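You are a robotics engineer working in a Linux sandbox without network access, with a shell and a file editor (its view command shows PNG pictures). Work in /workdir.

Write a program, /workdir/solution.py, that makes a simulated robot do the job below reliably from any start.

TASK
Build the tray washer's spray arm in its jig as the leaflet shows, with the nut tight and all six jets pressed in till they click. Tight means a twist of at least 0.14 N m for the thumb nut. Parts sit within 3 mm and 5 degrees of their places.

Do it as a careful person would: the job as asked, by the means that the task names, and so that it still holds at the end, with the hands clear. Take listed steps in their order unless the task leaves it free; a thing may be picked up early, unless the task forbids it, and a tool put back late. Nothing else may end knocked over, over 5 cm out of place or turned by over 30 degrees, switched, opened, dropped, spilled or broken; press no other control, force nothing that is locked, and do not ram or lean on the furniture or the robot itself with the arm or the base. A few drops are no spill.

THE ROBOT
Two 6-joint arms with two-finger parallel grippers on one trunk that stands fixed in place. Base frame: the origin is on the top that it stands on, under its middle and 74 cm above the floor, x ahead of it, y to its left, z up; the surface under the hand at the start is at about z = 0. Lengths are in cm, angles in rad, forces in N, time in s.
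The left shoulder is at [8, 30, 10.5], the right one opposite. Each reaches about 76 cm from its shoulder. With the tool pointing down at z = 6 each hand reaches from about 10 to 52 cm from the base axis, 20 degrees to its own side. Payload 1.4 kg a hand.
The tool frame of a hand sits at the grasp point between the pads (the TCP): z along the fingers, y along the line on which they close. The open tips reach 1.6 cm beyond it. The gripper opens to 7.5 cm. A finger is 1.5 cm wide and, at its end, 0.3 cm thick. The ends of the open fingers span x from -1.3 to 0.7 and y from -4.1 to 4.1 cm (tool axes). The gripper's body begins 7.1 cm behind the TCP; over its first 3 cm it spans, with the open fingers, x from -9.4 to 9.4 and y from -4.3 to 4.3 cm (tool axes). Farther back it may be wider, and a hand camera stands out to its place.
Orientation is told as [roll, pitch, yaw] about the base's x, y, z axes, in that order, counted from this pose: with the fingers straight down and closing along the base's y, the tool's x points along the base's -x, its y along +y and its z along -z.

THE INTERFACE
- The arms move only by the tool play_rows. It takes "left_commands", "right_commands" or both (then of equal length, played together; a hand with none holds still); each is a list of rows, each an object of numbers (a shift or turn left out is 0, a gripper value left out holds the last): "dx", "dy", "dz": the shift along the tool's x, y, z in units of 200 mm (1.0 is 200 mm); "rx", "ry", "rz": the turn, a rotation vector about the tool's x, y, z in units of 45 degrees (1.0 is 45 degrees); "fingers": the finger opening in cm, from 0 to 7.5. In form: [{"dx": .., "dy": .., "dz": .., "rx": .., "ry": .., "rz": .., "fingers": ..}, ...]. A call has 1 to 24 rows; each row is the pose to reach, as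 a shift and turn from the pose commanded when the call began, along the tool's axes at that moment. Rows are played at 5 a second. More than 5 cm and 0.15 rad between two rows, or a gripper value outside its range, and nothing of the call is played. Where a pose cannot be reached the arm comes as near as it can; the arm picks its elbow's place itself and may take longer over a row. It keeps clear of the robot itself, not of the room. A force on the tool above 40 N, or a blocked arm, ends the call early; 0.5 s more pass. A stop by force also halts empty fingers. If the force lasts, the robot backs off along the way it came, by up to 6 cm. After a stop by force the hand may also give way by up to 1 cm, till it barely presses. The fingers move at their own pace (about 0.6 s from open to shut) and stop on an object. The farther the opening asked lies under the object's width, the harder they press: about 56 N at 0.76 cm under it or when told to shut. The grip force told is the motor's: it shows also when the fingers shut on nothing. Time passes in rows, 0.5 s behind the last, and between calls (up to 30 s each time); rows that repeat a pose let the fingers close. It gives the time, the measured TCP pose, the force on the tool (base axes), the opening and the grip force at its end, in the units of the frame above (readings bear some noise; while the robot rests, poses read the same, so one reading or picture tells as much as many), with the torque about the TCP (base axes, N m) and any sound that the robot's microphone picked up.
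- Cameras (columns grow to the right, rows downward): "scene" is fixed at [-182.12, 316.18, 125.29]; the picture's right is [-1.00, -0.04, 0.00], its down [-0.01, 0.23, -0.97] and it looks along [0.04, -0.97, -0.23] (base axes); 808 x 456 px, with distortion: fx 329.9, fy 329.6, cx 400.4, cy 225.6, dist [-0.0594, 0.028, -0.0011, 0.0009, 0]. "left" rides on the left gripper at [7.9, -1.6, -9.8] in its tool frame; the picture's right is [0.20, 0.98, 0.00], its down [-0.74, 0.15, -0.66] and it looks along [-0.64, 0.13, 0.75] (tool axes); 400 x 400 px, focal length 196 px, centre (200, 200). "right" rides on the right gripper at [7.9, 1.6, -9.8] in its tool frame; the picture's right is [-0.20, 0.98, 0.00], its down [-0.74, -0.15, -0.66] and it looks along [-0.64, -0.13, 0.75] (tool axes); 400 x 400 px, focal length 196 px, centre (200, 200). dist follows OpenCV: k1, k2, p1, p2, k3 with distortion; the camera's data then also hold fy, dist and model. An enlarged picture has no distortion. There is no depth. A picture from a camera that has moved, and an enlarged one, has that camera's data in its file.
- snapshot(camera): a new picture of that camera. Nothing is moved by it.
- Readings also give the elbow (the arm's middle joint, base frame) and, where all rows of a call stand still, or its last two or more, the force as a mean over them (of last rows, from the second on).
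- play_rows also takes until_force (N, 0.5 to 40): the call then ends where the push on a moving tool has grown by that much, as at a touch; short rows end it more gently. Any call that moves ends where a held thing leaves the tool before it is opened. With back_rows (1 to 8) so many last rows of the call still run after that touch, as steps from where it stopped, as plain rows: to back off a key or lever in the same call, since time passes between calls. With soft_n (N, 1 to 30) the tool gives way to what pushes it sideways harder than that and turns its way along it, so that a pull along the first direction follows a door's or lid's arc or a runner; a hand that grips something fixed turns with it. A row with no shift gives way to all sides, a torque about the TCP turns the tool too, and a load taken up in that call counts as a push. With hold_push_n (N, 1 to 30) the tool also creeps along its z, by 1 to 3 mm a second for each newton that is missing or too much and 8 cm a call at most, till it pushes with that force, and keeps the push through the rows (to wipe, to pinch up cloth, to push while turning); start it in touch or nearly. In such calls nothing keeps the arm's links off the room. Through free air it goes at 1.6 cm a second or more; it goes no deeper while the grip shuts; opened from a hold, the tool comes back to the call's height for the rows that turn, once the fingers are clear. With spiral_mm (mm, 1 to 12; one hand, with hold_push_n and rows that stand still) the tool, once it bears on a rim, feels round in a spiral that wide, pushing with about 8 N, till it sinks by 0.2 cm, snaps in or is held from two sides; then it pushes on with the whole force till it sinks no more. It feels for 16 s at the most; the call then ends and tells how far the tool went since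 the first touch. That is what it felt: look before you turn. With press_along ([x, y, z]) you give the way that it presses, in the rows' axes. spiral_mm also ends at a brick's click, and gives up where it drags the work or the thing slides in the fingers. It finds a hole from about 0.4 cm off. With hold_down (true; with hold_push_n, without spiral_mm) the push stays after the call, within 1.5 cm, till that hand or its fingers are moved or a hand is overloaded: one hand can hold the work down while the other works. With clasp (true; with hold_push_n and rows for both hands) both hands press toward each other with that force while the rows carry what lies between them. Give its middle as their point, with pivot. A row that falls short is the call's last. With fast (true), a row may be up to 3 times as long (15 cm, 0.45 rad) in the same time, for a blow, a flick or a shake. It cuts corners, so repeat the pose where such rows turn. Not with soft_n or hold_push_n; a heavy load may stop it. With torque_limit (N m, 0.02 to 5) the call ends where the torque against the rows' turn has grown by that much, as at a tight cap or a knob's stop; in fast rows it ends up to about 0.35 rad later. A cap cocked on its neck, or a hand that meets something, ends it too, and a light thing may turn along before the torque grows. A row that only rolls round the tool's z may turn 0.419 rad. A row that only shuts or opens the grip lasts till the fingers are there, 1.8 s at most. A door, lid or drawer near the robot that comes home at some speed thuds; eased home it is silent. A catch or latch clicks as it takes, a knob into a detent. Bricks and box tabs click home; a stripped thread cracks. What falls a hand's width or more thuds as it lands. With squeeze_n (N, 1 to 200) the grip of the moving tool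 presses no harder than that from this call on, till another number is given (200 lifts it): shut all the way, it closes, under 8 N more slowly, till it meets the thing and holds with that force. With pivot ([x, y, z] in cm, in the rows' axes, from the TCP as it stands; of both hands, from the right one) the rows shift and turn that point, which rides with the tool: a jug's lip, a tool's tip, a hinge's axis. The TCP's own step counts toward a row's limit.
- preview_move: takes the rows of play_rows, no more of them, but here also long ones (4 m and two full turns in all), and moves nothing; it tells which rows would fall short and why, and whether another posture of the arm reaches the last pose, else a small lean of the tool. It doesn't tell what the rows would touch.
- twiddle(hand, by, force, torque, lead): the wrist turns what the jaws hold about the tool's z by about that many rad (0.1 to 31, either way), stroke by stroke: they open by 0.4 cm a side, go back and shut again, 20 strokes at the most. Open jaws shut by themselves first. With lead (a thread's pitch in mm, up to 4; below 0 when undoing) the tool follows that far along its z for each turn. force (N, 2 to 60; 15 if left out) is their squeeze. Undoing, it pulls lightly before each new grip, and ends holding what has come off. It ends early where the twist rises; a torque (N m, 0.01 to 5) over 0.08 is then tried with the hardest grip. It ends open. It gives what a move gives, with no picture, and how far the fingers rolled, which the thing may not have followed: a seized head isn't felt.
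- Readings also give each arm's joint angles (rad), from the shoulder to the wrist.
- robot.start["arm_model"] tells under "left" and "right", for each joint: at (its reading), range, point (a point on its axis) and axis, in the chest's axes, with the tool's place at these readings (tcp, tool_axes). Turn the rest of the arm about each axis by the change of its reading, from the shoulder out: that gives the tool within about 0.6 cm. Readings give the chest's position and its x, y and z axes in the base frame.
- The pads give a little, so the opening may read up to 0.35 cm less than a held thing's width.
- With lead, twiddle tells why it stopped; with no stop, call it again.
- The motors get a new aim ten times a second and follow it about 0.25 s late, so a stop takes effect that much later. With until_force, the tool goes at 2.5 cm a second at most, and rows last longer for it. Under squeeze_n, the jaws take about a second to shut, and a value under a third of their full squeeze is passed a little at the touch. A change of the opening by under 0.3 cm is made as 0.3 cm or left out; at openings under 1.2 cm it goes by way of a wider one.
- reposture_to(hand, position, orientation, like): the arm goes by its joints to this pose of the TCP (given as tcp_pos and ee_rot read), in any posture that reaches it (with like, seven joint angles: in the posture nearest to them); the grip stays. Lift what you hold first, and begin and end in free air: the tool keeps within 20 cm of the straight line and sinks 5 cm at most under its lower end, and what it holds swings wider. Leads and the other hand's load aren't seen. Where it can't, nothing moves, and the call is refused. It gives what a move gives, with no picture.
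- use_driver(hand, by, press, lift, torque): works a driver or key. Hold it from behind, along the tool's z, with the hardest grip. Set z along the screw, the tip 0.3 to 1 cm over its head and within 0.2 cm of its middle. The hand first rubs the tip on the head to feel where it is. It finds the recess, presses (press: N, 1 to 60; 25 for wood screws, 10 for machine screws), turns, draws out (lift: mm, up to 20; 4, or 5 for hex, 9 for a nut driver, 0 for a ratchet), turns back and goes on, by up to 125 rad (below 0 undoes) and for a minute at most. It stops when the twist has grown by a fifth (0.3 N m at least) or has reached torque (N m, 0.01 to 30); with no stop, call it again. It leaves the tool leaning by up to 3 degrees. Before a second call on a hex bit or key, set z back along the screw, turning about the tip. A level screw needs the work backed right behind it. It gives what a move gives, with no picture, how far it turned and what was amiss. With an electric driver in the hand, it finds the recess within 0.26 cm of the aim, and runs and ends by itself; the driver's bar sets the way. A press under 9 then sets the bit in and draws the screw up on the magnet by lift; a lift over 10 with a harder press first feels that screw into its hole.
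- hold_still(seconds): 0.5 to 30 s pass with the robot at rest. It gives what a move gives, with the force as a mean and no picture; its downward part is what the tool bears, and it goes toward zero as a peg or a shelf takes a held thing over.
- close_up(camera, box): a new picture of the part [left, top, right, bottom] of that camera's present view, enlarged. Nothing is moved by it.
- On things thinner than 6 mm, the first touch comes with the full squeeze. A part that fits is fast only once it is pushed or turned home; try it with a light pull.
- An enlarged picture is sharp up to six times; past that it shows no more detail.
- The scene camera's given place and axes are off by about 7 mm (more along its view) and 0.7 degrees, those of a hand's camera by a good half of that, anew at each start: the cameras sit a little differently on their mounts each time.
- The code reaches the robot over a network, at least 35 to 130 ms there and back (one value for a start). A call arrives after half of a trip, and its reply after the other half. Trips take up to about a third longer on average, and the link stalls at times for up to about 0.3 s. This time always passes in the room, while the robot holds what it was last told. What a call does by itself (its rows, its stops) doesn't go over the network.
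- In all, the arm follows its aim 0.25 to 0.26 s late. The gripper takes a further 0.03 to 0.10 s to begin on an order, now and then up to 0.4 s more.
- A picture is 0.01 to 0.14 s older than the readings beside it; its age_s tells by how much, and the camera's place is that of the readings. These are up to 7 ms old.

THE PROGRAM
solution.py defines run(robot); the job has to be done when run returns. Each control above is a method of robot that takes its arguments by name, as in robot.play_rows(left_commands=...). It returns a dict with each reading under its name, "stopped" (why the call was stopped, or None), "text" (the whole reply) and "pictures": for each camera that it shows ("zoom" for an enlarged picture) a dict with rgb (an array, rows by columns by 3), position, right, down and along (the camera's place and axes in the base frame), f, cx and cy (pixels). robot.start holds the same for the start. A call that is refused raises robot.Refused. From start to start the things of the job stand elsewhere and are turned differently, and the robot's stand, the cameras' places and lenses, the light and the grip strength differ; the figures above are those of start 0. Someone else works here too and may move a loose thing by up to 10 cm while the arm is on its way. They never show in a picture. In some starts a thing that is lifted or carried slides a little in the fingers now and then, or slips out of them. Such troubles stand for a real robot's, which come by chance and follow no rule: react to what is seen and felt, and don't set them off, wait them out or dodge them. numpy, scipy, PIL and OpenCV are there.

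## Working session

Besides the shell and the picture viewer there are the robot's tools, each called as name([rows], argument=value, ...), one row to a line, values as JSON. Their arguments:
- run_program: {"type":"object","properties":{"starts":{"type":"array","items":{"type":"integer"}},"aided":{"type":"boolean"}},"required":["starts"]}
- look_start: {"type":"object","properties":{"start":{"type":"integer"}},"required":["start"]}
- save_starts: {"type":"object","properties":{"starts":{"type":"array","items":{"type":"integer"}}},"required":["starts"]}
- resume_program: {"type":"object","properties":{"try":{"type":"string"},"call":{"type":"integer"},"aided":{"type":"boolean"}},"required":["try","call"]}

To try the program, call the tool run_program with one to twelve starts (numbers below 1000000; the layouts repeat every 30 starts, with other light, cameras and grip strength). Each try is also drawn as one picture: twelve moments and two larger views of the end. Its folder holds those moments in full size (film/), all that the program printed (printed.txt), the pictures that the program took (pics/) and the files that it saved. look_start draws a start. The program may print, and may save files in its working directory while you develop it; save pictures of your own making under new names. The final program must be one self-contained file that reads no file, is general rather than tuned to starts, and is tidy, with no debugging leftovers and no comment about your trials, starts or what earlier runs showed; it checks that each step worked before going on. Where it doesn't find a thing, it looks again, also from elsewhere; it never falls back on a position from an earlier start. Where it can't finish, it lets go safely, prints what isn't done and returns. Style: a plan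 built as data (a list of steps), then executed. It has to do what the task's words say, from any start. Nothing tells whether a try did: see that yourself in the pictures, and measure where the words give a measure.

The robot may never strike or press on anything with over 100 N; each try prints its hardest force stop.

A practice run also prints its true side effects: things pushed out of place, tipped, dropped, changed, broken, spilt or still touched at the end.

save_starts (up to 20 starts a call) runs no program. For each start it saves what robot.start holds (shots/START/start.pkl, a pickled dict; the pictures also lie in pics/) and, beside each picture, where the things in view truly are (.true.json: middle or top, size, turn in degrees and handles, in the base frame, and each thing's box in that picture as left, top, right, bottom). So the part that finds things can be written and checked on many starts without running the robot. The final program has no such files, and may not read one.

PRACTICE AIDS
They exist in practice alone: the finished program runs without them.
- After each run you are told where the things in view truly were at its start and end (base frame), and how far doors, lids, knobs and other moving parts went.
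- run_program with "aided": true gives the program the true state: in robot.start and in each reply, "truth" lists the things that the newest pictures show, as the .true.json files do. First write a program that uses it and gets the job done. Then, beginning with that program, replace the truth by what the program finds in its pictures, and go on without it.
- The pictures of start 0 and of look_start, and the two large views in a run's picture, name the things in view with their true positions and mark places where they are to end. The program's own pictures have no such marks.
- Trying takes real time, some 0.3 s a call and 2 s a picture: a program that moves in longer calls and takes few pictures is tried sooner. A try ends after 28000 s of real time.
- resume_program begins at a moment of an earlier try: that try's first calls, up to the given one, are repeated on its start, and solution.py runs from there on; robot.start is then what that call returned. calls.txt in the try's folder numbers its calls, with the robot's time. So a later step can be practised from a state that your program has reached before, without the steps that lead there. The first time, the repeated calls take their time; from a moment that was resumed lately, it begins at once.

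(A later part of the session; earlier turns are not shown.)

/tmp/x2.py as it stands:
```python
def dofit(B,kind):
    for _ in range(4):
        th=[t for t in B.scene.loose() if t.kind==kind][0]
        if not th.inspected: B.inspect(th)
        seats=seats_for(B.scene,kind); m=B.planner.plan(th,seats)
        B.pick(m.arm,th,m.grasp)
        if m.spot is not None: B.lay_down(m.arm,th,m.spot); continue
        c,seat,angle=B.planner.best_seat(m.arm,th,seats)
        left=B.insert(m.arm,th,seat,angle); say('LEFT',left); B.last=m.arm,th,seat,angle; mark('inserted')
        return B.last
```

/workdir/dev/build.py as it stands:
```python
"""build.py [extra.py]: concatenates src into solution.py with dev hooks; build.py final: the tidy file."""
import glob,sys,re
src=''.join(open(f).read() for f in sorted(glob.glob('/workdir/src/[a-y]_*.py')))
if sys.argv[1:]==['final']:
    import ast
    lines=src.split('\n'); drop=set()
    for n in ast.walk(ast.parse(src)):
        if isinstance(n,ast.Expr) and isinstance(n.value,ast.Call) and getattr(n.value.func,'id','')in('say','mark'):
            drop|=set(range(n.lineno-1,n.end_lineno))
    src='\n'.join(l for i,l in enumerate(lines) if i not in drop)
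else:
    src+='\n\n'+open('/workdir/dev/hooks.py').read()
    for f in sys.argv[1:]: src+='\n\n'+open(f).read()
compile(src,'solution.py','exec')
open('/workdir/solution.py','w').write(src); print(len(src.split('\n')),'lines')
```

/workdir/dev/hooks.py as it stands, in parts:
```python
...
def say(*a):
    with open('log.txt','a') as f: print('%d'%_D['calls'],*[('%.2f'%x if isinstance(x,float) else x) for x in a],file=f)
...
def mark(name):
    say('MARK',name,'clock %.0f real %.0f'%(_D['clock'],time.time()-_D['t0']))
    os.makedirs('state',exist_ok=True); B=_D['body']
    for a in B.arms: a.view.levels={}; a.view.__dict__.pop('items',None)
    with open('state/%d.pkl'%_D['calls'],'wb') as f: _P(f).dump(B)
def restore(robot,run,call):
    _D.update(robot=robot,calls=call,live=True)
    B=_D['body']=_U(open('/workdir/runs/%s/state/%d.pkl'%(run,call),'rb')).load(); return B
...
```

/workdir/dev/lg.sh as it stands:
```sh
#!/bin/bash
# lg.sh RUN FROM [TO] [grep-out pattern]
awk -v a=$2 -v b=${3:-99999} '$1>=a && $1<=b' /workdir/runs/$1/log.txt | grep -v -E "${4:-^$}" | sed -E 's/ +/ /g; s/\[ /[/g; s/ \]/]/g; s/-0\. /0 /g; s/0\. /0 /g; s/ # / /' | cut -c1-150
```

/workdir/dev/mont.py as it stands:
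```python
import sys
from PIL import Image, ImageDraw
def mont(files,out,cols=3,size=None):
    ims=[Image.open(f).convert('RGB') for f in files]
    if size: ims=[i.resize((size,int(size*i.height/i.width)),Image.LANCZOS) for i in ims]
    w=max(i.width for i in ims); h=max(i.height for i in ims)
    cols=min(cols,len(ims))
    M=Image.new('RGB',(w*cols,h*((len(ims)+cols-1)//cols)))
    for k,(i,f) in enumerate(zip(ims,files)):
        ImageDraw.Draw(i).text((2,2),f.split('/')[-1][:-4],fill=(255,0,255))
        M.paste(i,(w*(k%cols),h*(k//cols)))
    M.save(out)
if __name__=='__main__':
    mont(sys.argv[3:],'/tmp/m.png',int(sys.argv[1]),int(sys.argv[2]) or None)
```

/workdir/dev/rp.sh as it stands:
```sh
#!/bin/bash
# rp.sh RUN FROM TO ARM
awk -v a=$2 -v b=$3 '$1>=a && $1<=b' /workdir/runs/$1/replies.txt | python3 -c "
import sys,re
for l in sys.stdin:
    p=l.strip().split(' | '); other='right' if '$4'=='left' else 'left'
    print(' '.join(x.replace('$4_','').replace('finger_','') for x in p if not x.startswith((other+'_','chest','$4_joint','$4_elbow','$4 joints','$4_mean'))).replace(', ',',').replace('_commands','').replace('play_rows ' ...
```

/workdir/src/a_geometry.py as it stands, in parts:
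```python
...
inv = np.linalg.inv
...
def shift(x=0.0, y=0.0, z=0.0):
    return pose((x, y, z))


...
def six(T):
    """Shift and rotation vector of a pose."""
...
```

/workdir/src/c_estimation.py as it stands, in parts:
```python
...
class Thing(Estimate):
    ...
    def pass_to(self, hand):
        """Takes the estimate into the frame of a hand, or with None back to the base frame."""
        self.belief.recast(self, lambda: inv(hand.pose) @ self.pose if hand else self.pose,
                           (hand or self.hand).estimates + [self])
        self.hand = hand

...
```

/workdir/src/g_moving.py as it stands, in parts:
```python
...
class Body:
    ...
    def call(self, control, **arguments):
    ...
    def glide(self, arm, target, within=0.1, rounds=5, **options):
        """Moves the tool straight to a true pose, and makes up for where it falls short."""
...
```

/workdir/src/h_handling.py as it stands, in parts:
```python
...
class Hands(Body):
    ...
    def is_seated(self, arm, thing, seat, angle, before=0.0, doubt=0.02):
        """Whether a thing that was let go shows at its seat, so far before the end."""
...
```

```bash
cd /workdir && dev/lg.sh 019_start0 108 999 'route|MARK aimed' | grep -v -E 'fit (ring|tube|nut) q 0\.[6-9].*strain [0-3]\.'
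```

```text
108 fit axle q 0.63 ev 1073/1518 strain 52.4 [-0.08 0.08 0.45 -1.24 -1.6 -0.37]
108 fit jig q 0.90 ev 2111/2942 strain 17.6 [0.02 -0.04 -0.22 0.77 0.36 0.1]
108 seated True [0.03 0.02 0.03 0.01 0 -0.]
112 ['ring 0.83 0']
112 plan ring [17.92 -16.33 0.6] take [0.06 0.] home [0.92 0.97] direct 0.98
127 at grasp [-0.05 0.01 -0.03 0 0 -0.]
128 grip ring 3.30 3.20 [0.05 0 0.03 0 0 -0.]
133 fit jig q 0.84 ev 1666/1974 strain 1.9 [0.02 -0.1 -0.09 -0.17 0.3 -0.04]
134 fit jig q 0.89 ev 1387/1570 strain 1.5 [0.02 -0.01 -0.04 0.03 -0.27 0.04]
134 fit axle q 0.75 ev 1086/1407 strain 6.3 [-0.01 0 0.09 0.26 -0.62 -0.13]
137 fit jig q 0.92 ev 1471/1643 strain 1.6 [0.05 -0.03 -0.05 -0.08 -0.24 0.01]
137 fit axle q 0.76 ev 1105/1400 strain 3.7 [-0.01 0.01 0.08 0.25 -0.42 -0.13]
137 miss 0.03
140 fit jig q 0.94 ev 1323/1637 strain 4.1 [0.08 -0.01 -0.03 -0.07 0.41 -0.01]
140 fit axle q 0.79 ev 1034/1261 strain 4.1 [-0.06 0.02 0.09 0.22 -0.34 -0.03]
140 miss 0.13
142 fit jig q 0.91 ev 1444/1631 strain 1.1 [0.01 -0.03 -0.05 -0.06 -0.13 0.04]
142 fit axle q 0.79 ev 1094/1344 strain 3.7 [-0.04 0 0.1 0.15 -0.29 -0.01]
142 miss 0.04
142 aim [-0.05 0.03 -0.17 0 0 -0.] [0.02 0.03 0.04 0 0 0.01]
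143 adv left 5.79 lead 0.26 [-0.13 -0.05 0.03 0 -0.01 0.] [1. 0 -0.2]
144 adv left 5.38 lead 0.16 [0.03 -0.03 -0.01 0 0 0.] [-1.2 0.1 0.4]
145 adv left 5.37 lead 0.45 [0 -0.01 0 0 0 -0.] [-0.2 -0.3 0.7]
146 adv left 5.10 lead 0.47 [-0.03 -0.04 0.01 0 -0.01 0.] [-0.4 -0.5 0.9]
147 adv left 4.81 lead 0.49 [0.01 -0.02 0 0 0 0.] [0.3 0 -0.3]
148 adv left 4.52 lead 0.49 [0.01 0 0 0 0 0.] [0.1 -1. -0.1]
149 adv left 4.04 lead 0.31 [-0.05 0.03 0.01 0 0 -0.01] [3.2 -2.4 2.2]
150 adv left 3.71 lead 0.29 [0.02 -0.03 0 0 0 0.] [0.8 -0.9 0.6]
151 adv left 3.39 lead 0.27 [0.05 -0.01 -0.01 0 0 0.] [0.1 -1.2 -0.2]
152 adv left 3.21 lead 0.38 [-0.01 0.01 0 0 0 0.] [1.2 -0.6 0.4]
153 adv left 3.06 lead 0.53 [-0.03 -0.03 0.01 0.01 0 0.] [3. -2. 1.1]
154 adv left 2.44 lead 0.52 [0.01 0.01 0 0 0 0.] [-0.6 -0.5 0.8]
155 adv left 1.87 lead 0.55 [-0.06 0 0.01 0 0 0.] [-0.2 -0.8 0.3]
156 adv left 1.28 lead 0.56 [-0.07 -0.01 0.01 0 0 0.] [-0.2 0.4 1.]
157 adv left 0.67 lead 0.54 [-0.07 -0.03 0.01 0 0 0.] [0.2 -0.4 1.2]
158 adv left 0.05 lead 0.53 [-0.07 0.01 0.01 0 -0.01 0.] [0.4 -0.3 1.]
159 adv left -0.11 lead 0.90 [-0.1 0 0.02 0 -0.01 0.] [1.5 -1.9 4.7]
160 adv left -0.13 lead 1.24 [-0.08 -0.02 0.02 0 -0.01 0.] [2. -1.8 7.1]
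161 LEFT -0.13
161 MARK inserted clock 179 real 130
164 fit jig q 0.95 ev 1303/1540 strain 7.7 [0.16 -0.08 -0.07 0.08 0.36 0.09]
164 fit axle q 0.85 ev 974/1151 strain 4.6 [0.03 0 -0.13 0.27 0.31 -0.16]
164 seated True [0 0.08 -0.01 0 0 -0.]
164 MARK ring clock 182 real 132
167 fit jig q 0.75 ev 410/552 strain 6.6 [-0.29 0.03 0.01 -0.18 -0.09 -0.1]
167 plan tube [11.74 1.45 1.31] take [0 0.06] home [0 0.01] direct 0.89
181 at grasp [-0.09 0 -0.09 0 0 0.]
182 grip tube 2.56 2.60 [0.09 0 0.09 0 0 -0.]
190 fit jig q 0.97 ev 477/606 strain 8.8 [0.23 -0.13 -0.18 -0.01 -0.58 -0.63]
190 fit axle q 0.70 ev 95/112 strain 1.0 [-0.05 0 -0.01 0.01 0 -0.11]
193 fit tube q 1.00 ev 568/510 strain 1.9 [0 -0.04 0 0.07 -0.34 0.02]
193 fit jig q 0.99 ev 461/573 strain 0.9 [0.06 0.06 0.05 0.06 -0.06 -0.01]
193 fit axle q 0.68 ev 78/111 strain 1.5 [-0.01 -0.01 -0.01 0.02 -0.02 -0.45]
193 miss 0.08
196 fit jig q 0.95 ev 477/540 strain 0.4 [0.03 0.02 0.06 0.03 -0.05 -0.08]
196 fit axle q 0.67 ev 84/111 strain 3.4 [-0.05 0.02 0.01 -0.02 0.01 0.55]
196 miss 0.02
199 fit tube q 1.00 ev 511/517 strain 0.5 [0 -0.03 -0.01 0.02 -0.11 -0.01]
199 fit jig q 0.97 ev 491/475 strain 0.8 [0 -0.02 0.04 0.03 0.02 -0.22]
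199 fit axle q 0.72 ev 83/110 strain 2.2 [-0.04 0.01 0 -0.01 0.02 0.44]
199 miss 0.18
202 fit tube q 1.00 ev 592/571 strain 0.4 [0 -0.02 -0.01 0.01 -0.13 -0.]
202 fit jig q 0.99 ev 457/462 strain 0.9 [0.04 0.04 0 0.06 0 -0.08]
202 fit axle q 0.73 ev 78/110 strain 0.4 [-0.02 0.02 -0.01 0.01 0 0.07]
202 miss 0.05
202 aim [-0.05 -0.01 -0.02 0 0 0.] [0.04 0.02 0.07 0 0 0.]
203 adv left 3.97 lead 0.00 [-0.01 0 0 0 0 0.] [1.3 -0.1 -0.4]
204 adv left 3.65 lead 0.00 [-0.03 -0.04 0.01 0 0 0.] [1.9 -1. -0.9]
205 adv left 3.52 lead 0.16 [-0.02 0.02 0 0 0 -0.] [-0.6 -0.3 -1.6]
206 adv left 3.04 lead 0.00 [0.07 -0.05 -0.01 0 0 -0.] [0.9 -1.7 -0.4]
207 adv left 2.93 lead 0.19 [-0.02 0.08 0 -0.01 0 -0.] [0.2 -0.6 -0.2]
208 adv left 2.71 lead 0.27 [0.02 0.01 0 0 0 0.] [1. 0.7 -0.8]
209 adv left 2.51 lead 0.37 [0 0.03 0 0 0 0.] [0.2 0 0.5]
210 adv left 2.20 lead 0.37 [-0.01 0.02 0 0 0 0.] [1.3 -0.1 -0.4]
211 adv left 1.97 lead 0.43 [0 0.05 0 -0.01 0 0.] [1.1 -0.1 0.5]
212 adv left 1.29 lead 0.35 [0.01 0 0 0 0 0.] [1.3 -1.5 0.4]
213 adv left 0.68 lead 0.34 [-0.04 0.06 0.01 0 0 0.] [2.6 -2. -0.3]
214 adv left 0.13 lead 0.39 [-0.03 0.06 0.01 0 0 -0.] [0.5 0.3 -0.9]
215 adv left -0.07 lead 0.79 [-0.09 0.11 0.02 -0.01 -0.01 0.] [2.2 -1.2 3.9]
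216 adv left -0.10 lead 1.16 [-0.03 0.15 0.01 -0.01 0 0.] [-0.7 1.2 6.]
217 adv left -0.11 lead 1.54 [-0.05 0.14 0.01 -0.01 -0.01 0.] [1.9 -2.3 7.3]
218 adv left -0.13 lead 1.89 [-0.03 0.15 0.01 -0.02 -0.01 0.] [1.6 -2.3 9.8]
219 LEFT -0.13
219 MARK inserted clock 231 real 185
222 fit tube q 1.00 ev 755/1099 strain 1.0 [0.08 -0.13 -0.02 -0.32 -0.01 -0.11]
222 fit jig q 0.98 ev 963/966 strain 8.8 [0.08 -0.06 -0.1 -0.44 -0.55 -0.27]
222 fit axle q 0.83 ev 359/684 strain 8.6 [-0.03 -0.01 -0.06 -0.33 0.79 0.28]
222 seated True [-0.03 0.03 0 0 0 -0.]
222 MARK tube clock 234 real 188
228 ['nut 0.71 0']
228 plan nut [44.18 -27.35 0.8] take [inf 0.06] home [0.07 inf] direct inf
231 fit nut q 0.80 ev 1161/1467 strain 5.2 [0.42 0.14 -0.07 0.14 0.16 -0.]
241 at grasp [-0.08 -0.01 -0.03 0 0 -0.]
242 grip nut 2.84 2.94 [0.08 0 0.03 0 0 0.]
244 fit nut q 0.93 ev 1095/1198 strain 4.1 [0.15 0.06 -0.18 0.04 -0.05 0.28]
249 adv left 0.31 lead 0.00 [-0.04 0.03 0.01 0 0 -0.] [0.6 -0.7 0.3]
250 adv left 0.03 lead 0.02 [-0.02 0.01 0.01 0 0 -0.] [-0.4 -0.7 0.4]
251 adv left -0.01 lead 0.28 [-0.03 0.02 0.01 0 0 -0.] [1.5 1.1 1.6]
252 adv left -0.01 lead 0.58 [-0.03 0.04 0.01 0 0 -0.] [0.6 -0.7 5.5]
257 plan nut [13.16 -4.35 0.8] take [0 0.] home [0.07 inf] direct 0.07
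270 at grasp [-0.04 0.02 -0.04 0 0 -0.]
271 grip nut 2.84 2.94 [0.04 0 0.04 0 0 0.]
278 fit jig q 0.84 ev 442/521 strain 7.3 [0.14 -0.13 -0.2 -0.49 -0.28 -0.08]
279 fit jig q 0.96 ev 510/569 strain 10.6 [0 -0.01 -0.14 -0.15 -0.55 0.26]
279 fit axle q 0.85 ev 379/401 strain 24.6 [0.11 -0.05 0.13 -1.05 -0.22 0.04]
282 fit jig q 0.99 ev 589/570 strain 8.0 [0.02 -0.07 -0.14 -0.01 -0.54 0.14]
282 fit axle q 0.87 ev 330/369 strain 15.6 [0.04 -0.08 0.07 -0.99 0.02 -0.21]
282 miss 0.12
285 fit jig q 0.97 ev 488/516 strain 5.5 [0.02 0 -0.12 0 -0.38 0.28]
285 fit axle q 0.90 ev 337/356 strain 14.1 [0.05 -0.06 0.07 -0.92 -0.04 -0.19]
285 miss 0.04
288 fit jig q 1.00 ev 417/514 strain 4.5 [-0.03 -0.02 -0.11 -0.05 -0.37 0.09]
288 fit axle q 0.89 ev 325/344 strain 13.6 [0.04 -0.07 0.08 -0.85 -0.03 -0.17]
288 miss 0.07
291 fit jig q 0.99 ev 459/454 strain 5.3 [0 -0.04 -0.11 0.01 -0.44 0.08]
291 fit axle q 0.91 ev 276/300 strain 10.6 [0.04 -0.06 0.05 -0.78 0.07 -0.13]
291 miss 0.05
291 aim [0.03 -0.04 0.01 0 0 -0.01] [0.03 0.02 0.05 0 0 0.01]
292 adv left 1.50 lead 0.06 [-0.03 0.05 0 0 0 0.] [2.9 -3.1 1.]
293 adv left 1.18 lead 0.04 [-0.01 0 0 0 0 0.] [0.3 -0.5 0.2]
294 adv left 0.91 lead 0.06 [-0.02 -0.01 0 0 0 0.] [0.8 -0.1 0.2]
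295 adv left 0.70 lead 0.16 [-0.02 0 0 0 0 0.] [0 -0.1 3.]
296 adv left 0.68 lead 0.74 [-0.02 -0.05 0 0 0 0.] [2.7 -2.6 6.7]
297 adv left 0.62 lead 1.28 [0 -0.11 0 -0.01 0 0.01] [1.1 -0.7 8.7]
298 LEFT 0.62
298 MARK inserted clock 322 real 270
```

```bash
cd /workdir && cat > /tmp/x4.py <<'EOF'
def run(robot):
    try:
        B=restore(robot,'019_start0',298); arm,th,seat,angle=B.last
        p0=arm.pose
        for k in range(3):
            r=B.call('twiddle',hand=arm.name,by=20,force=20,torque=0.25,lead=1.25); say('tw',six(inv(p0)@arm.pose))
        th.pass_to(None); B.glide(arm,shift(z=2)@p0); B.is_seated(arm,th,seat,angle,doubt=.3); th.seat=seat; mark('nut')
    except Exception: print(traceback.format_exc()[-600:])
EOF
python dev/build.py /tmp/x2.py /tmp/x4.py; sed -n '297,299p' runs/019_start0/calls.txt; wc -l runs/019_start0/calls.txt
```

```text
1834 lines
297 321.5 s play_rows
298 322.4 s play_rows
298 runs/019_start0/calls.txt
```

resume_program(try="019_start0", call=298)

```text
start 0: the program ran to its end; ended at 539 s after 9 calls; force stops 0; side effects: none; picture: runs/020_start0/film.png
truly, at the start (base frame, cm): spray tube middle [11.8, 1.8, 1.3], turned 87.0 degrees; end stopper middle [51.2, 44.3, 1.0], turned 132.0 degrees; end stopper middle [38.3, -16.0, 1.0], turned 174.0 degrees; thumb nut middle [44.9, -27.0, 0.8], turned 40.0 degrees; blue jet middle [38.9, 29.6, 1.0], turned -179.0 degrees; blue jet middle [35.2, 45.2, 1.0], turned -163.0 degrees; blue jet middle [34.9, 39.1, 1.0], turned -56.0 degrees; red jet middle [45.9, 37.0, 1.1], turned -100.0 degrees; jet holder middle [27.5, 40.0, 1.2], turned -90.0 degrees; leaflet middle [59.7, -0.3, 13.3], turned -91.0 degrees
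truly, at the end (base frame, cm): brass axle middle [32.5, 9.0, 4.6], turned -90.0 degrees; bearing ring middle [32.4, 9.1, 3.2], turned -69.0 degrees; spray tube middle [32.5, 9.1, 5.1], turned 90.0 degrees; thumb nut middle [32.5, 9.0, 8.0], turned -106.0 degrees; leaflet middle [59.7, -0.3, 13.3], turned -91.0 degrees; jet holder middle [27.5, 40.0, 1.2], turned -90.0 degrees
```

```bash
cd /workdir && dev/lg.sh 020_start0 108 ; dev/rp.sh 020_start0 299 301 left 700
```

```text
299 tw [-0.07 0.07 1.09 0.01 0 0.3]
300 tw [0.28 -0.25 1.39 0 0.02 -0.13]
301 tw [0.62 -0.52 1.49 -0.01 0.02 0.05]
307 fit nut q 0.83 ev 1365/1662 strain 3.7 [0.12 0.05 0.64 0.37 -0.17 -0.37]
307 fit jig q 0.97 ev 533/565 strain 7.6 [0.03 -0.02 -0.25 -0.05 -0.33 -0.23]
307 fit axle q 1.00 ev 56/51 strain 9.0 [0.1 -0.09 0.06 -0.03 -0.01 0.05]
307 seated True [0.01 -0.05 0.6 0 0 -0.]
307 MARK nut clock 539 real 324
299 twiddle {'hand': 'left','by': 20,'force': 20,'torque': 0.25,'lead': 1.25} clock: 394.9 tcp_pos: [32.0,8.42,8.33] ee_rot: [0.063,-0.024,-2.647] force: [0.2,-0.7,-0.6] ft_torque: [-0.02,0.02,0.0] gap: 7.46 force: 0.1 fingers rolled: 0.052 strokes: 3
300 twiddle {'hand': 'left','by': 20,'force': 20,'torque': 0.25,'lead': 1.25} clock: 468.6 tcp_pos: [31.97,8.86,7.96] ee_rot: [0.051,-0.038,-2.217] force: [0.2,1.1,0.5] ft_torque: [-0.01,-0.02,0.04] gap: 7.5 force: 0.0 fingers rolled: 0.0 strokes: 2 stopped: the twist at the wrist rose to the torque asked for
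301 twiddle {'hand': 'left','by': 20,'force': 20,'torque': 0.25,'lead': 1.25} clock: 533.7 tcp_pos: [32.08,9.35,7.89] ee_rot: [0.073,-0.022,-2.389] force: [0.4,0.1,0.8] ft_torque: [0.06,-0.03,0.04] gap: 7.48 force: 0.1 fingers rolled: 0.017 strokes: 2
```

```bash
cd /workdir && sed -n '1,3p' runs/020_start0/replies.txt | sed 's/.*chest axes//' ; grep -o 'fingers rolled.*' runs/020_start0/replies.txt | head -3; sed -n '1p' runs/020_start0/replies.txt | tr '|' '\n' | grep -v right_; tail -1 runs/019_start0/replies.txt | tr '|' '\n' | grep -v right_; cd runs/020_start0; ls film; python ../../dev/mont.py 3 400 ../019_start0/fits/0291.jpg fits/0307.jpg
```

```text
: [[1.0, 0.0, 0.0], [0.0, 1.0, 0.0], [0.0, 0.0, 1.0]] | fingers rolled: 0.052 | strokes: 3
: [[1.0, 0.0, 0.0], [0.0, 1.0, 0.0], [0.0, 0.0, 1.0]] | fingers rolled: 0.0 | strokes: 2 | stopped: the twist at the wrist rose to the torque asked for
: [[1.0, 0.0, 0.0], [0.0, 1.0, 0.0], [0.0, 0.0, 1.0]] | fingers rolled: 0.017 | strokes: 2
fingers rolled: 0.052 | strokes: 3
fingers rolled: 0.0 | strokes: 2 | stopped: the twist at the wrist rose to the torque asked for
fingers rolled: 0.017 | strokes: 2
299 twiddle {'hand': 'left', 'by': 20, 'force': 20, 'torque': 0.25, 'lead': 1.25} clock: 394.9 
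 left_tcp_pos: [32.0, 8.42, 8.33] 
 left_ee_rot: [0.063, -0.024, -2.647] 
 left_force: [0.2, -0.7, -0.6] 
 left_mean force: [0.7, -0.38, 0.37] 
 left_ft_torque: [-0.02, 0.02, 0.0] 
 left_finger_gap: 7.46 
 left_finger_force: 0.1 
 left_joint angles: [0.798, 0.161, 0.0, 1.817, 1.112, 1.529, -1.848] 
 left_elbow: [10.29, 25.6, 36.6] 
 chest position: [0.01, 0.03, 10.5] 
 chest axes: [[1.0, 0.0, 0.0], [0.0, 1.0, 0.0], [0.0, 0.0, 1.0]] 
 fingers rolled: 0.052 
 strokes: 3
298 play_rows {'left_commands': 2} clock: 322.4 
 left_tcp_pos: [31.95, 8.45, 9.34] 
 left_ee_rot: [0.059, -0.047, -2.348] 
 left_force: [-1.5, 0.5, 1.1] 
 left_ft_torque: [0.03, 0.06, -0.02] 
 left_finger_gap: 2.84 
 left_finger_force: 56.1 
 left_joint angles: [0.801, 0.195, 0.0, 1.728, 1.157, 1.525, -1.543] 
 left_elbow: [11.02, 24.89, 36.4] 
 left joints allow a turn about the tool's z of: [0.349, -3.84] 
 chest position: [0.01, 0.03, 10.5] 
 chest axes: [[1.0, 0.0, 0.0], [0.0, 1.0, 0.0], [0.0, 0.0, 1.0]]
00_116s.png
01_130s.png
02_146s.png
03_163s.png
04_185s.png
05_205s.png
06_229s.png
07_256s.png
08_286s.png
09_321s.png
10_469s.png
11_539s.png
```

View /tmp/m.png

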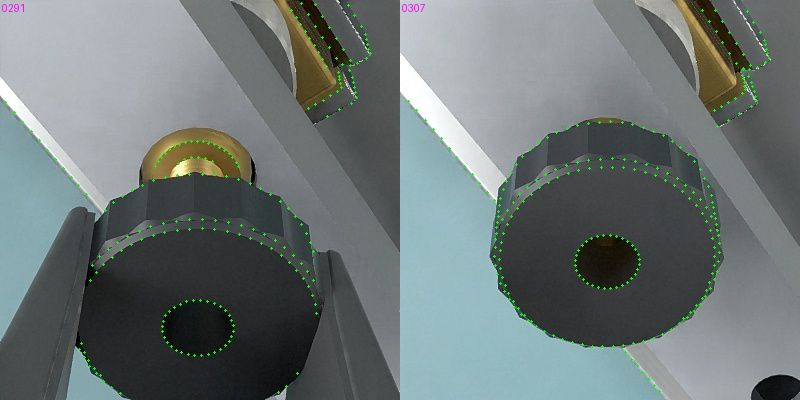

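```bash
cd /workdir && wc -l src/* && cat dev/build.py && cat dev/hooks.py && cat /tmp/x2.py /tmp/x4.py
```

```text
  173 src/a_geometry.py
  115 src/b_models.py
  248 src/c_estimation.py
  253 src/d_pictures.py
  376 src/e_finding.py
  286 src/f_planning.py
  153 src/g_moving.py
  152 src/h_handling.py
 1756 total
"""build.py [extra.py]: concatenates src into solution.py with dev hooks; build.py final: the tidy file."""
import glob,sys,re
src=''.join(open(f).read() for f in sorted(glob.glob('/workdir/src/[a-y]_*.py')))
if sys.argv[1:]==['final']:
    import ast
    lines=src.split('\n'); drop=set()
    for n in ast.walk(ast.parse(src)):
        if isinstance(n,ast.Expr) and isinstance(n.value,ast.Call) and getattr(n.value.func,'id','')in('say','mark'):
            drop|=set(range(n.lineno-1,n.end_lineno))
    src='\n'.join(l for i,l in enumerate(lines) if i not in drop)
else:
    src+='\n\n'+open('/workdir/dev/hooks.py').read()
    for f in sys.argv[1:]: src+='\n\n'+open(f).read()
compile(src,'solution.py','exec')
open('/workdir/solution.py','w').write(src); print(len(src.split('\n')),'lines')
import os,pickle,time,sys,traceback
np.set_printoptions(precision=2,suppress=True,linewidth=220)
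_D=dict(calls=0,clock=0.0,fits=0,t0=time.time())
def say(*a):
    with open('log.txt','a') as f: print('%d'%_D['calls'],*[('%.2f'%x if isinstance(x,float) else x) for x in a],file=f)
_call=Body.call
def _logged(self,control,**kw):
    _D['calls']+=1
    r=_call(self,control,**kw); _D['clock']=r.get('clock',_D['clock'])
    if r.get('truth'): _D['truth']=r['truth']
    with open('replies.txt','a') as f: print(_D['calls'],control,{k:(len(v) if 'commands' in k else v) for k,v in kw.items()},r['text'].replace('\n',' | '),file=f)
    return r
Body.call=_logged
def _draw(p,items):
    im=(255*(p.rgb/255.)**.75).astype(np.uint8)
    for S,T,bl,col in items:
        for u in Edges(p,S,None,T,bl).pixels: cv2.circle(im,tuple(np.round(u).astype(int)),1 if p.f>300 else 0,col,-1)
    return im
_fit=Scene.fit
def _shown(self,picture,thing):
    f=_fit(self,picture,thing)
    if _D.get('live'):
        T=self.relation(picture,thing)[0](); d=six(inv(T)@f.pose)
        say('   fit',thing.kind,'q %.2f ev %.0f/%.0f strain %.1f'%(f.quality,f.evidence,f.expected,getattr(f,'strain',-1)),np.r_[thing.pose[:3,:3]@d[:3],np.degrees(thing.pose[:3,:3]@d[3:])])
        os.makedirs('fits',exist_ok=True)
        if not hasattr(picture,'items'): picture.items=[]; picture.no=_D['calls']
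        picture.items.append((thing.shape,f.pose,self.blockers(picture,thing.shape,T,[thing]),(0,255,0) if f.quality>.5 else (255,0,255)))
        cv2.imwrite('fits/%04d.jpg'%picture.no,_draw(picture,picture.items)[:,:,::-1])
    return f
Scene.fit=_shown
class _P(pickle.Pickler):
    def persistent_id(s,o):
        if isinstance(o,Shape): return next((k for k in SHAPES if SHAPES[k] is o),None)
        if o is _D['robot']: return 'robot'
        if isinstance(o,type) and o.__name__ in globals() and globals()[o.__name__] is o and o.__module__.startswith('<'): return 'class:'+o.__name__
class _U(pickle.Unpickler):
    def persistent_load(s,k): return _D.get('robot') if k=='robot' else globals()[k[6:]] if k.startswith('class:') else SHAPES[k]
def mark(name):
    say('MARK',name,'clock %.0f real %.0f'%(_D['clock'],time.time()-_D['t0']))
    os.makedirs('state',exist_ok=True); B=_D['body']
    for a in B.arms: a.view.levels={}; a.view.__dict__.pop('items',None)
    with open('state/%d.pkl'%_D['calls'],'wb') as f: _P(f).dump(B)
def restore(robot,run,call):
    _D.update(robot=robot,calls=call,live=True)
    B=_D['body']=_U(open('/workdir/runs/%s/state/%d.pkl'%(run,call),'rb')).load(); return B
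_init=Body.__init__
def _keep(self,robot):
    _D.update(robot=robot,body=self); _init(self,robot)
Body.__init__=_keep
_survey=Body.survey
def _survey2(self):
    _D['live']=False; _survey(self); _D['live']=True
Body.survey=_survey2
def dofit(B,kind):
    for _ in range(4):
        th=[t for t in B.scene.loose() if t.kind==kind][0]
        if not th.inspected: B.inspect(th)
        seats=seats_for(B.scene,kind); m=B.planner.plan(th,seats)
        B.pick(m.arm,th,m.grasp)
        if m.spot is not None: B.lay_down(m.arm,th,m.spot); continue
        c,seat,angle=B.planner.best_seat(m.arm,th,seats)
        left=B.insert(m.arm,th,seat,angle); say('LEFT',left); B.last=m.arm,th,seat,angle; mark('inserted')
        return B.last
def run(robot):
    try:
        B=restore(robot,'019_start0',298); arm,th,seat,angle=B.last
        p0=arm.pose
        for k in range(3):
            r=B.call('twiddle',hand=arm.name,by=20,force=20,torque=0.25,lead=1.25); say('tw',six(inv(p0)@arm.pose))
        th.pass_to(None); B.glide(arm,shift(z=2)@p0); B.is_seated(arm,th,seat,angle,doubt=.3); th.seat=seat; mark('nut')
    except Exception: print(traceback.format_exc()[-600:])
```

```bash
cd /workdir && cat src/a_geometry.py src/b_models.py
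```

```text
"""Builds the tray washer's spray arm in its jig, in the order of the leaflet.

The arms' readings are off by some degrees, so nothing is done by the readings alone: models of
the parts are fitted to the hand cameras' pictures, and one Kalman filter estimates the poses of
the things together with the errors of both arms.  Lengths are in cm, angles in rad.
"""
import collections
import functools
import itertools

import cv2
import numpy as np
from scipy.spatial import ConvexHull

# ------------------------------------------------------------------------------------------------
# Poses (4 x 4 matrices) and shapes
# ------------------------------------------------------------------------------------------------

X, Y, Z = np.eye(3)
PI = np.pi
inv = np.linalg.inv
norm = np.linalg.norm


def pose(position=(0, 0, 0), rotation=np.eye(3)):
    T = np.eye(4)
    T[:3, :3], T[:3, 3] = rotation, position
    return T


def shift(x=0.0, y=0.0, z=0.0):
    return pose((x, y, z))


def turn(vector):
    return pose(rotation=cv2.Rodrigues(np.asarray(vector, float))[0])


def nudge(six):
    """The pose with this shift and this rotation vector."""
    return pose(six[:3], turn(six[3:])[:3, :3])


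def six(T):
    """Shift and rotation vector of a pose."""
    R = T[:3, :3]
    sine = np.array([R[2, 1] - R[1, 2], R[0, 2] - R[2, 0], R[1, 0] - R[0, 1]]) / 2
    if np.trace(R) > 2.99:
        return np.r_[T[:3, 3], sine * (1 + sine @ sine / 6)]
    return np.r_[T[:3, 3], cv2.Rodrigues(R)[0].ravel()]


def between(A, B, part):
    return A @ nudge(part * six(inv(A) @ B))


def carry(T, points):
    return np.asarray(points) @ T[:3, :3].T + T[:3, 3]


def unit(v):
    return v / np.maximum(norm(v, axis=-1, keepdims=True), 1e-12)


def squared(matrix):
    """The rotation nearest to a matrix."""
    u, _, v = np.linalg.svd(matrix)
    return u @ v


def ramp(value, low, high):
    return np.clip((value - low) / (high - low), 0, 1)


def swing(a, b):
    """The least turn that takes direction a to direction b."""
    axis = np.cross(a, b)
    if norm(axis) < 1e-9:
        axis = np.cross(a, X + 0.3 * Y + 0.1 * Z)
    return turn(unit(axis) * np.arctan2(norm(np.cross(a, b)), np.dot(a, b)))


def circle(radius, x=0.0, y=0.0, z=0.0, corners=32):
    a = np.arange(corners) * 2 * PI / corners
    return np.c_[x + radius * np.cos(a), y + radius * np.sin(a), np.full(corners, z)]


def lathe(*profile, corners=32):
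    """A round body about z, from (radius, height) pairs."""
    return np.array([circle(r, z=z, corners=corners) for r, z in profile])


def stack(*sections):
    """A body of rectangular sections (x0, x1, y0, y1, z)."""
    return np.array([[(x0, y0, z), (x1, y0, z), (x1, y1, z), (x0, y1, z)]
                     for x0, x1, y0, y1, z in sections], float)


def block(length, width, z0, z1, x=0.0):
    return stack(*[(x - length / 2, x + length / 2, -width / 2, width / 2, z) for z in (z0, z1)])


class Shape:
    """A rigid thing: convex solids, and points along its edges with the two faces that meet there.

    bodies are arrays of sections; rims are (outline, outward direction) of dark openings; visible
    tells the points at which an edge stands out in pictures."""

    def __init__(self, bodies, rims=(), step=0.15, visible=lambda x, y, z: True):
        self.solids, edges = [], []
        for body in bodies:
            edges += self._edges(body)
            slabs = [np.vstack(pair) for pair in zip(body, body[1:])]
            self.solids += [s for s in slabs if np.linalg.svd(s - s.mean(0))[1][2] > 1e-6]
        for outline, out in rims:
            out = np.tile(np.asarray(out, float), (len(outline), 1))
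            edges.append((outline, np.roll(outline, -1, 0), out, out, np.ones(len(outline), bool)))
        a, b, left, right, rim = (np.concatenate(column) for column in zip(*edges))
        count = np.ceil(norm(b - a, axis=1) / step - 0.01).astype(int)
        which = np.repeat(np.arange(len(a)), count)
        part = np.concatenate([(np.arange(n) + 0.5) / n for n in count if n])
        self.points = a[which] + part[:, None] * (b - a)[which]
        self.tangents = unit(b - a)[which]
        self.lengths = norm(b - a, axis=1)[which] / count[which]
        self.left, self.right, self.rim = left[which], right[which], rim[which]
        self.sharp = np.sum(self.left * self.right, axis=1) < 0.85
        self.outward = unit(self.left + self.right)
        self.visible = visible(*self.points.T)
        planes = [np.unique(ConvexHull(s).equations.round(7), axis=0) for s in self.solids]
        self.planes = np.vstack(planes)
        self.first = np.cumsum([0] + [len(p) for p in planes[:-1]])
        self.corners = np.vstack(self.solids)
        self.middle = (self.corners.min(0) + self.corners.max(0)) / 2
        self.half = self.corners.max(0) - self.middle
        self.radius = norm(self.corners - self.middle, axis=1).max()

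    @staticmethod
    def _edges(body):
        ends = [np.tile(section.mean(0), (1, len(section), 1)) for section in body[[0, -1]]]
        here = np.concatenate([ends[0], body, ends[1]])
        ahead = np.roll(here, -1, 1)
        faces = np.cross(ahead[1:] - here[:-1], here[1:] - ahead[:-1])
        if np.sum(faces * (here[1:] + ahead[:-1])) < 0:
            return Shape._edges(body[:, ::-1])
        faces = unit(faces)
        around = here[1:-1], ahead[1:-1], faces[1:], faces[:-1]
        along = here[1:-2], here[2:-1], np.roll(faces, 1, 1)[1:-1], faces[1:-1]
        return [tuple(part.reshape(-1, 3) for part in edge) + (np.zeros(edge[0].size // 3, bool),)
                for edge in (around, along)]

    def distance(self, points):
        """How far points lie outside the shape, at the least; below 0 inside."""
        heights = points @ self.planes[:, :3].T + self.planes[:, 3]
        return np.maximum.reduceat(heights, self.first, axis=1).min(1)

    def hides(self, points, eye, margin):
        """Which points the shape, grown by a margin, hides from the eye."""
        a = points @ self.planes[:, :3].T + self.planes[:, 3] - margin
        b = self.planes[:, :3] @ eye + self.planes[:, 3] - margin
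        t = a / np.where(a == b, 1e-12, a - b)
        enter = np.maximum.reduceat(np.where(a > 0, np.where(b > 0, 2, t), 0), self.first, axis=1)
        leave = np.minimum.reduceat(np.where((a <= 0) & (b > 0), t, 1), self.first, axis=1)
        return (enter < leave).any(1)

    def seen_from(self, eye):
        """The edge points that show from the eye, and which of them lie on an outline."""
        ray = unit(eye - self.points)
        left, right = np.sum(ray * self.left, axis=1), np.sum(ray * self.right, axis=1)
        outline = (left > 0) != (right > 0)
        crease = (self.sharp | self.rim) & (np.minimum(left, right) > 0.15)
        index = np.flatnonzero((outline | crease) & self.visible)
        index = index[~self.hides(self.points[index], eye, -0.02)]
        return index, outline[index]


# ------------------------------------------------------------------------------------------------
# The things of the job and the gripper
# ------------------------------------------------------------------------------------------------

LYING = turn(Y * PI / 2)            # takes a body about z to one about x
PLATE, SEAT, TUBE_SIDE, TUBE_END = 1.2, 3.8, 2.6, 18.0
HOLES = {"blue jet": (-10.5, -5.5, 5.5, 10.5), "red jet": (-16.2, 16.2)}
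JETS = {"blue jet": dict(tip=0.3, stem=0.44, length=0.9, radius=0.955, body=1.3, cap=0.56),
        "red jet": dict(tip=0.435, stem=0.575, length=1.8, radius=1.1, body=1.3, cap=0.69)}
JET_HEIGHT = 1.8                    # from a jet's shoulder to its top
PLUG, HEAD = 3.3, 1.5               # lengths of a stopper's two parts
TIP = 1.35                          # the fingers' ends on the tool's z


def jet_shape(tip, stem, length, radius, body, cap):
    return Shape([lathe((tip, -length), (stem, 0.19 - length), (stem, 0), (radius, 0),
                        (radius, body), (cap, JET_HEIGHT), corners=24)])


def stopper_shape():
    sections = [(0.905, 1.27, -HEAD), (0.905, 1.27, 0), (0.94, 0.955, 0), (0.94, 0.955, PLUG - 0.3),
                (0.79, 0.78, PLUG)]
    body = stack(*[(-h, h, -w, w, z) for h, w, z in sections])
    return Shape([carry(LYING, body)], [(circle(0.66, x=1.88, z=0.94), Z)])


def tube_shape():
    half = TUBE_SIDE / 2
    holes = [(0, 0.85)] + [(x, JETS[k]["stem"] + 0.035) for k in HOLES for x in HOLES[k]]
    rims = [(circle(r, x=x, z=TUBE_SIDE, corners=24), Z) for x, r in holes]
    for end in (-1, 1):
        bore = block(1.98, 1.98, 0, 1)[0]
        rims.append((carry(shift(end * TUBE_END, 0, half) @ LYING, bore), end * X))
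    return Shape([block(2 * TUBE_END, TUBE_SIDE, 0, TUBE_SIDE)], rims, step=0.25)


def jig_shape():
    wall = stack((1.86, 2.45, -1.845, 1.845, PLATE), (1.86, 2.45, -1.845, 1.845, 1.81),
                 (2.11, 2.45, -1.845, 1.845, 2.19))
    seat = stack((12.8, 13.97, -1.37, 1.37, PLATE), (12.8, 13.97, -1.37, 1.37, SEAT - 0.02))
    ear = stack((12.8, 13.97, 1.37, 2.05, PLATE), (12.8, 13.97, 1.37, 2.05, 4.71),
                (12.8, 13.97, 1.775, 2.05, 5.31))
    end = [seat, ear, ear * [1, -1, 1], block(2.28, 2.35, 0, 0.42, x=15.95)]
    bodies = [block(29.61, 7.87, 0, PLATE)] + [carry(turn(Z * k * PI / 2), wall) for k in range(4)]
    bodies += [carry(turn(Z * k * PI), body) for k in range(2) for body in end]
    return Shape(bodies, step=0.25, visible=lambda x, y, z: z > 0.2)


# Sections of a finger: way back from its end, x of both edges, y of the pad at both, thickness.
FINGER = np.array([(0.0, 0.7, -0.52, 0, 0, 0.285), (2.725, 0.71, -2.83, 0.04, 0.07, 0.77),
                   (5.1, 0.75, -4.97, 0.1, 0.235, 1.73), (7.04, 0.88, -9.3, 0.35, 0.67, 2.4),
                   (8.05, 0.88, -9.3, 0.35, 0.67, 2.4)])


@functools.lru_cache(maxsize=64)
def gripper_shape(gap):
    """Both fingers at an opening."""
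    finger = np.array([[(far, pad_far, -back), (near, pad, -back), (near, outer, -back),
                        (far, outer, -back)] for back, near, far, pad, pad_far, outer in FINGER])
    finger += [0, gap / 2, TIP]
    return Shape([finger, finger * [1, -1, 1]], step=0.25, visible=lambda x, y, z: z > -6.3)


def gripper_points(camera):
    """Points on the shut gripper, the way each moves as it opens, and the spare room it needs."""
    finger = []
    for back in (0, 0.35, 0.8, 1.3, 2, 2.7, 3.5, 4.3, 5.1, 6, 7):
        near, far, pad, _, outer = (np.interp(back, FINGER[:, 0], column) for column in FINGER.T[1:])
        finger += [(x, y, TIP - back) for x in np.linspace(far, near, 3 + int(back))
                   for y in (pad, outer)]
    finger = np.array(finger)
    palm = [(x, y, z) for x in np.linspace(-9.4, 1.3, 7) for y in np.linspace(-5.6, 5.6, 7)
            for z in (-6.6, -10.0) if z > -7 or abs(y) > 5 or abs(x + 4.05) > 5]
    lens = carry(camera, list(itertools.product((-1.4, 0, 1.4), (-1.4, 0, 1.4), (-2.2, 0.3))))
    rest = np.vstack([palm, circle(4, -4.4, 0, -13, 12), lens])
    points = np.vstack([finger, finger * [1, -1, 1], rest])
    opening = np.repeat([Y / 2, -Y / 2, 0 * Y], [len(finger), len(finger), len(rest)], axis=0)
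    return points, opening, 0.03 * (TIP - points[:, 2])


PALM = Shape([stack((-9.4, 1.3, -5.6, 5.6, -11.0), (-9.4, 1.3, -5.6, 5.6, -6.6))], step=1.0)

SHAPES = {
    "jig": jig_shape(),
    "tube": tube_shape(),
    "axle": Shape([block(3.54, 3.54, 0, 1.34),
                   lathe((0.8, 1.34), (0.8, 5.0), (0.645, 5.3), (0.395, 5.3), (0.395, 6.62),
                         (0.295, 6.8), corners=24)]),
    "ring": Shape([lathe((1.64, 0), (1.7, 0.06), (1.7, 1.14), (1.64, 1.2))],
                  [(circle(0.85, z=1.2), Z)]),
    "nut": Shape([lathe((0.87, 0), (0.87, 0.53), (1.52, 0.53), (1.52, 1.52), (1.45, 1.6))],
                 [(circle(0.437, z=1.6, corners=16), Z)]),
    "stopper": stopper_shape(),
    "holder": Shape([block(15.2, 10, 0, 2.4)], step=0.4),
    "leaflet": Shape([stack((-9.65, 9.65, -21, 21, 0), (5.3, 5.9, -21, 21, 26.5))], step=1.0,
                     visible=lambda x, y, z: x < -9.5 + 0.565 * z),
    "pole": Shape([lathe((5.8, 0), (5.8, 4.5), corners=16), lathe((4.5, 4.5), (4.5, 45), corners=8)],
                  step=1.0),
    "foot": Shape([block(7.6, 20.4, 0, 2.1), lathe((4.6, 2.1), (4.6, 15), corners=8)], step=1.0),
    **{kind: jet_shape(**size) for kind, size in JETS.items()},
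}
COLOURS = {"axle": "yellow", "stopper": "yellow", "blue jet": "blue", "red jet": "red",
           "ring": "white", "nut": "black"}
COUNTS = {"axle": 1, "ring": 1, "nut": 1, "stopper": 2, "blue jet": 4, "red jet": 2}
YAWS = {kind: np.arange(count) * PI / 12 for kind, count in
        {"axle": 6, "ring": 1, "nut": 1, "stopper": 24, "blue jet": 24, "red jet": 24}.items()}
RESTING = {"stopper": shift(z=0.94),
           **{kind: shift(-0.6, 0, size["radius"]) @ LYING for kind, size in JETS.items()}}


def resting(kind, x, y, yaw, z=0.0):
    """The pose of a thing that lies on a level top."""
    return shift(x, y, z) @ turn(Z * yaw) @ RESTING.get(kind, np.eye(4))
```

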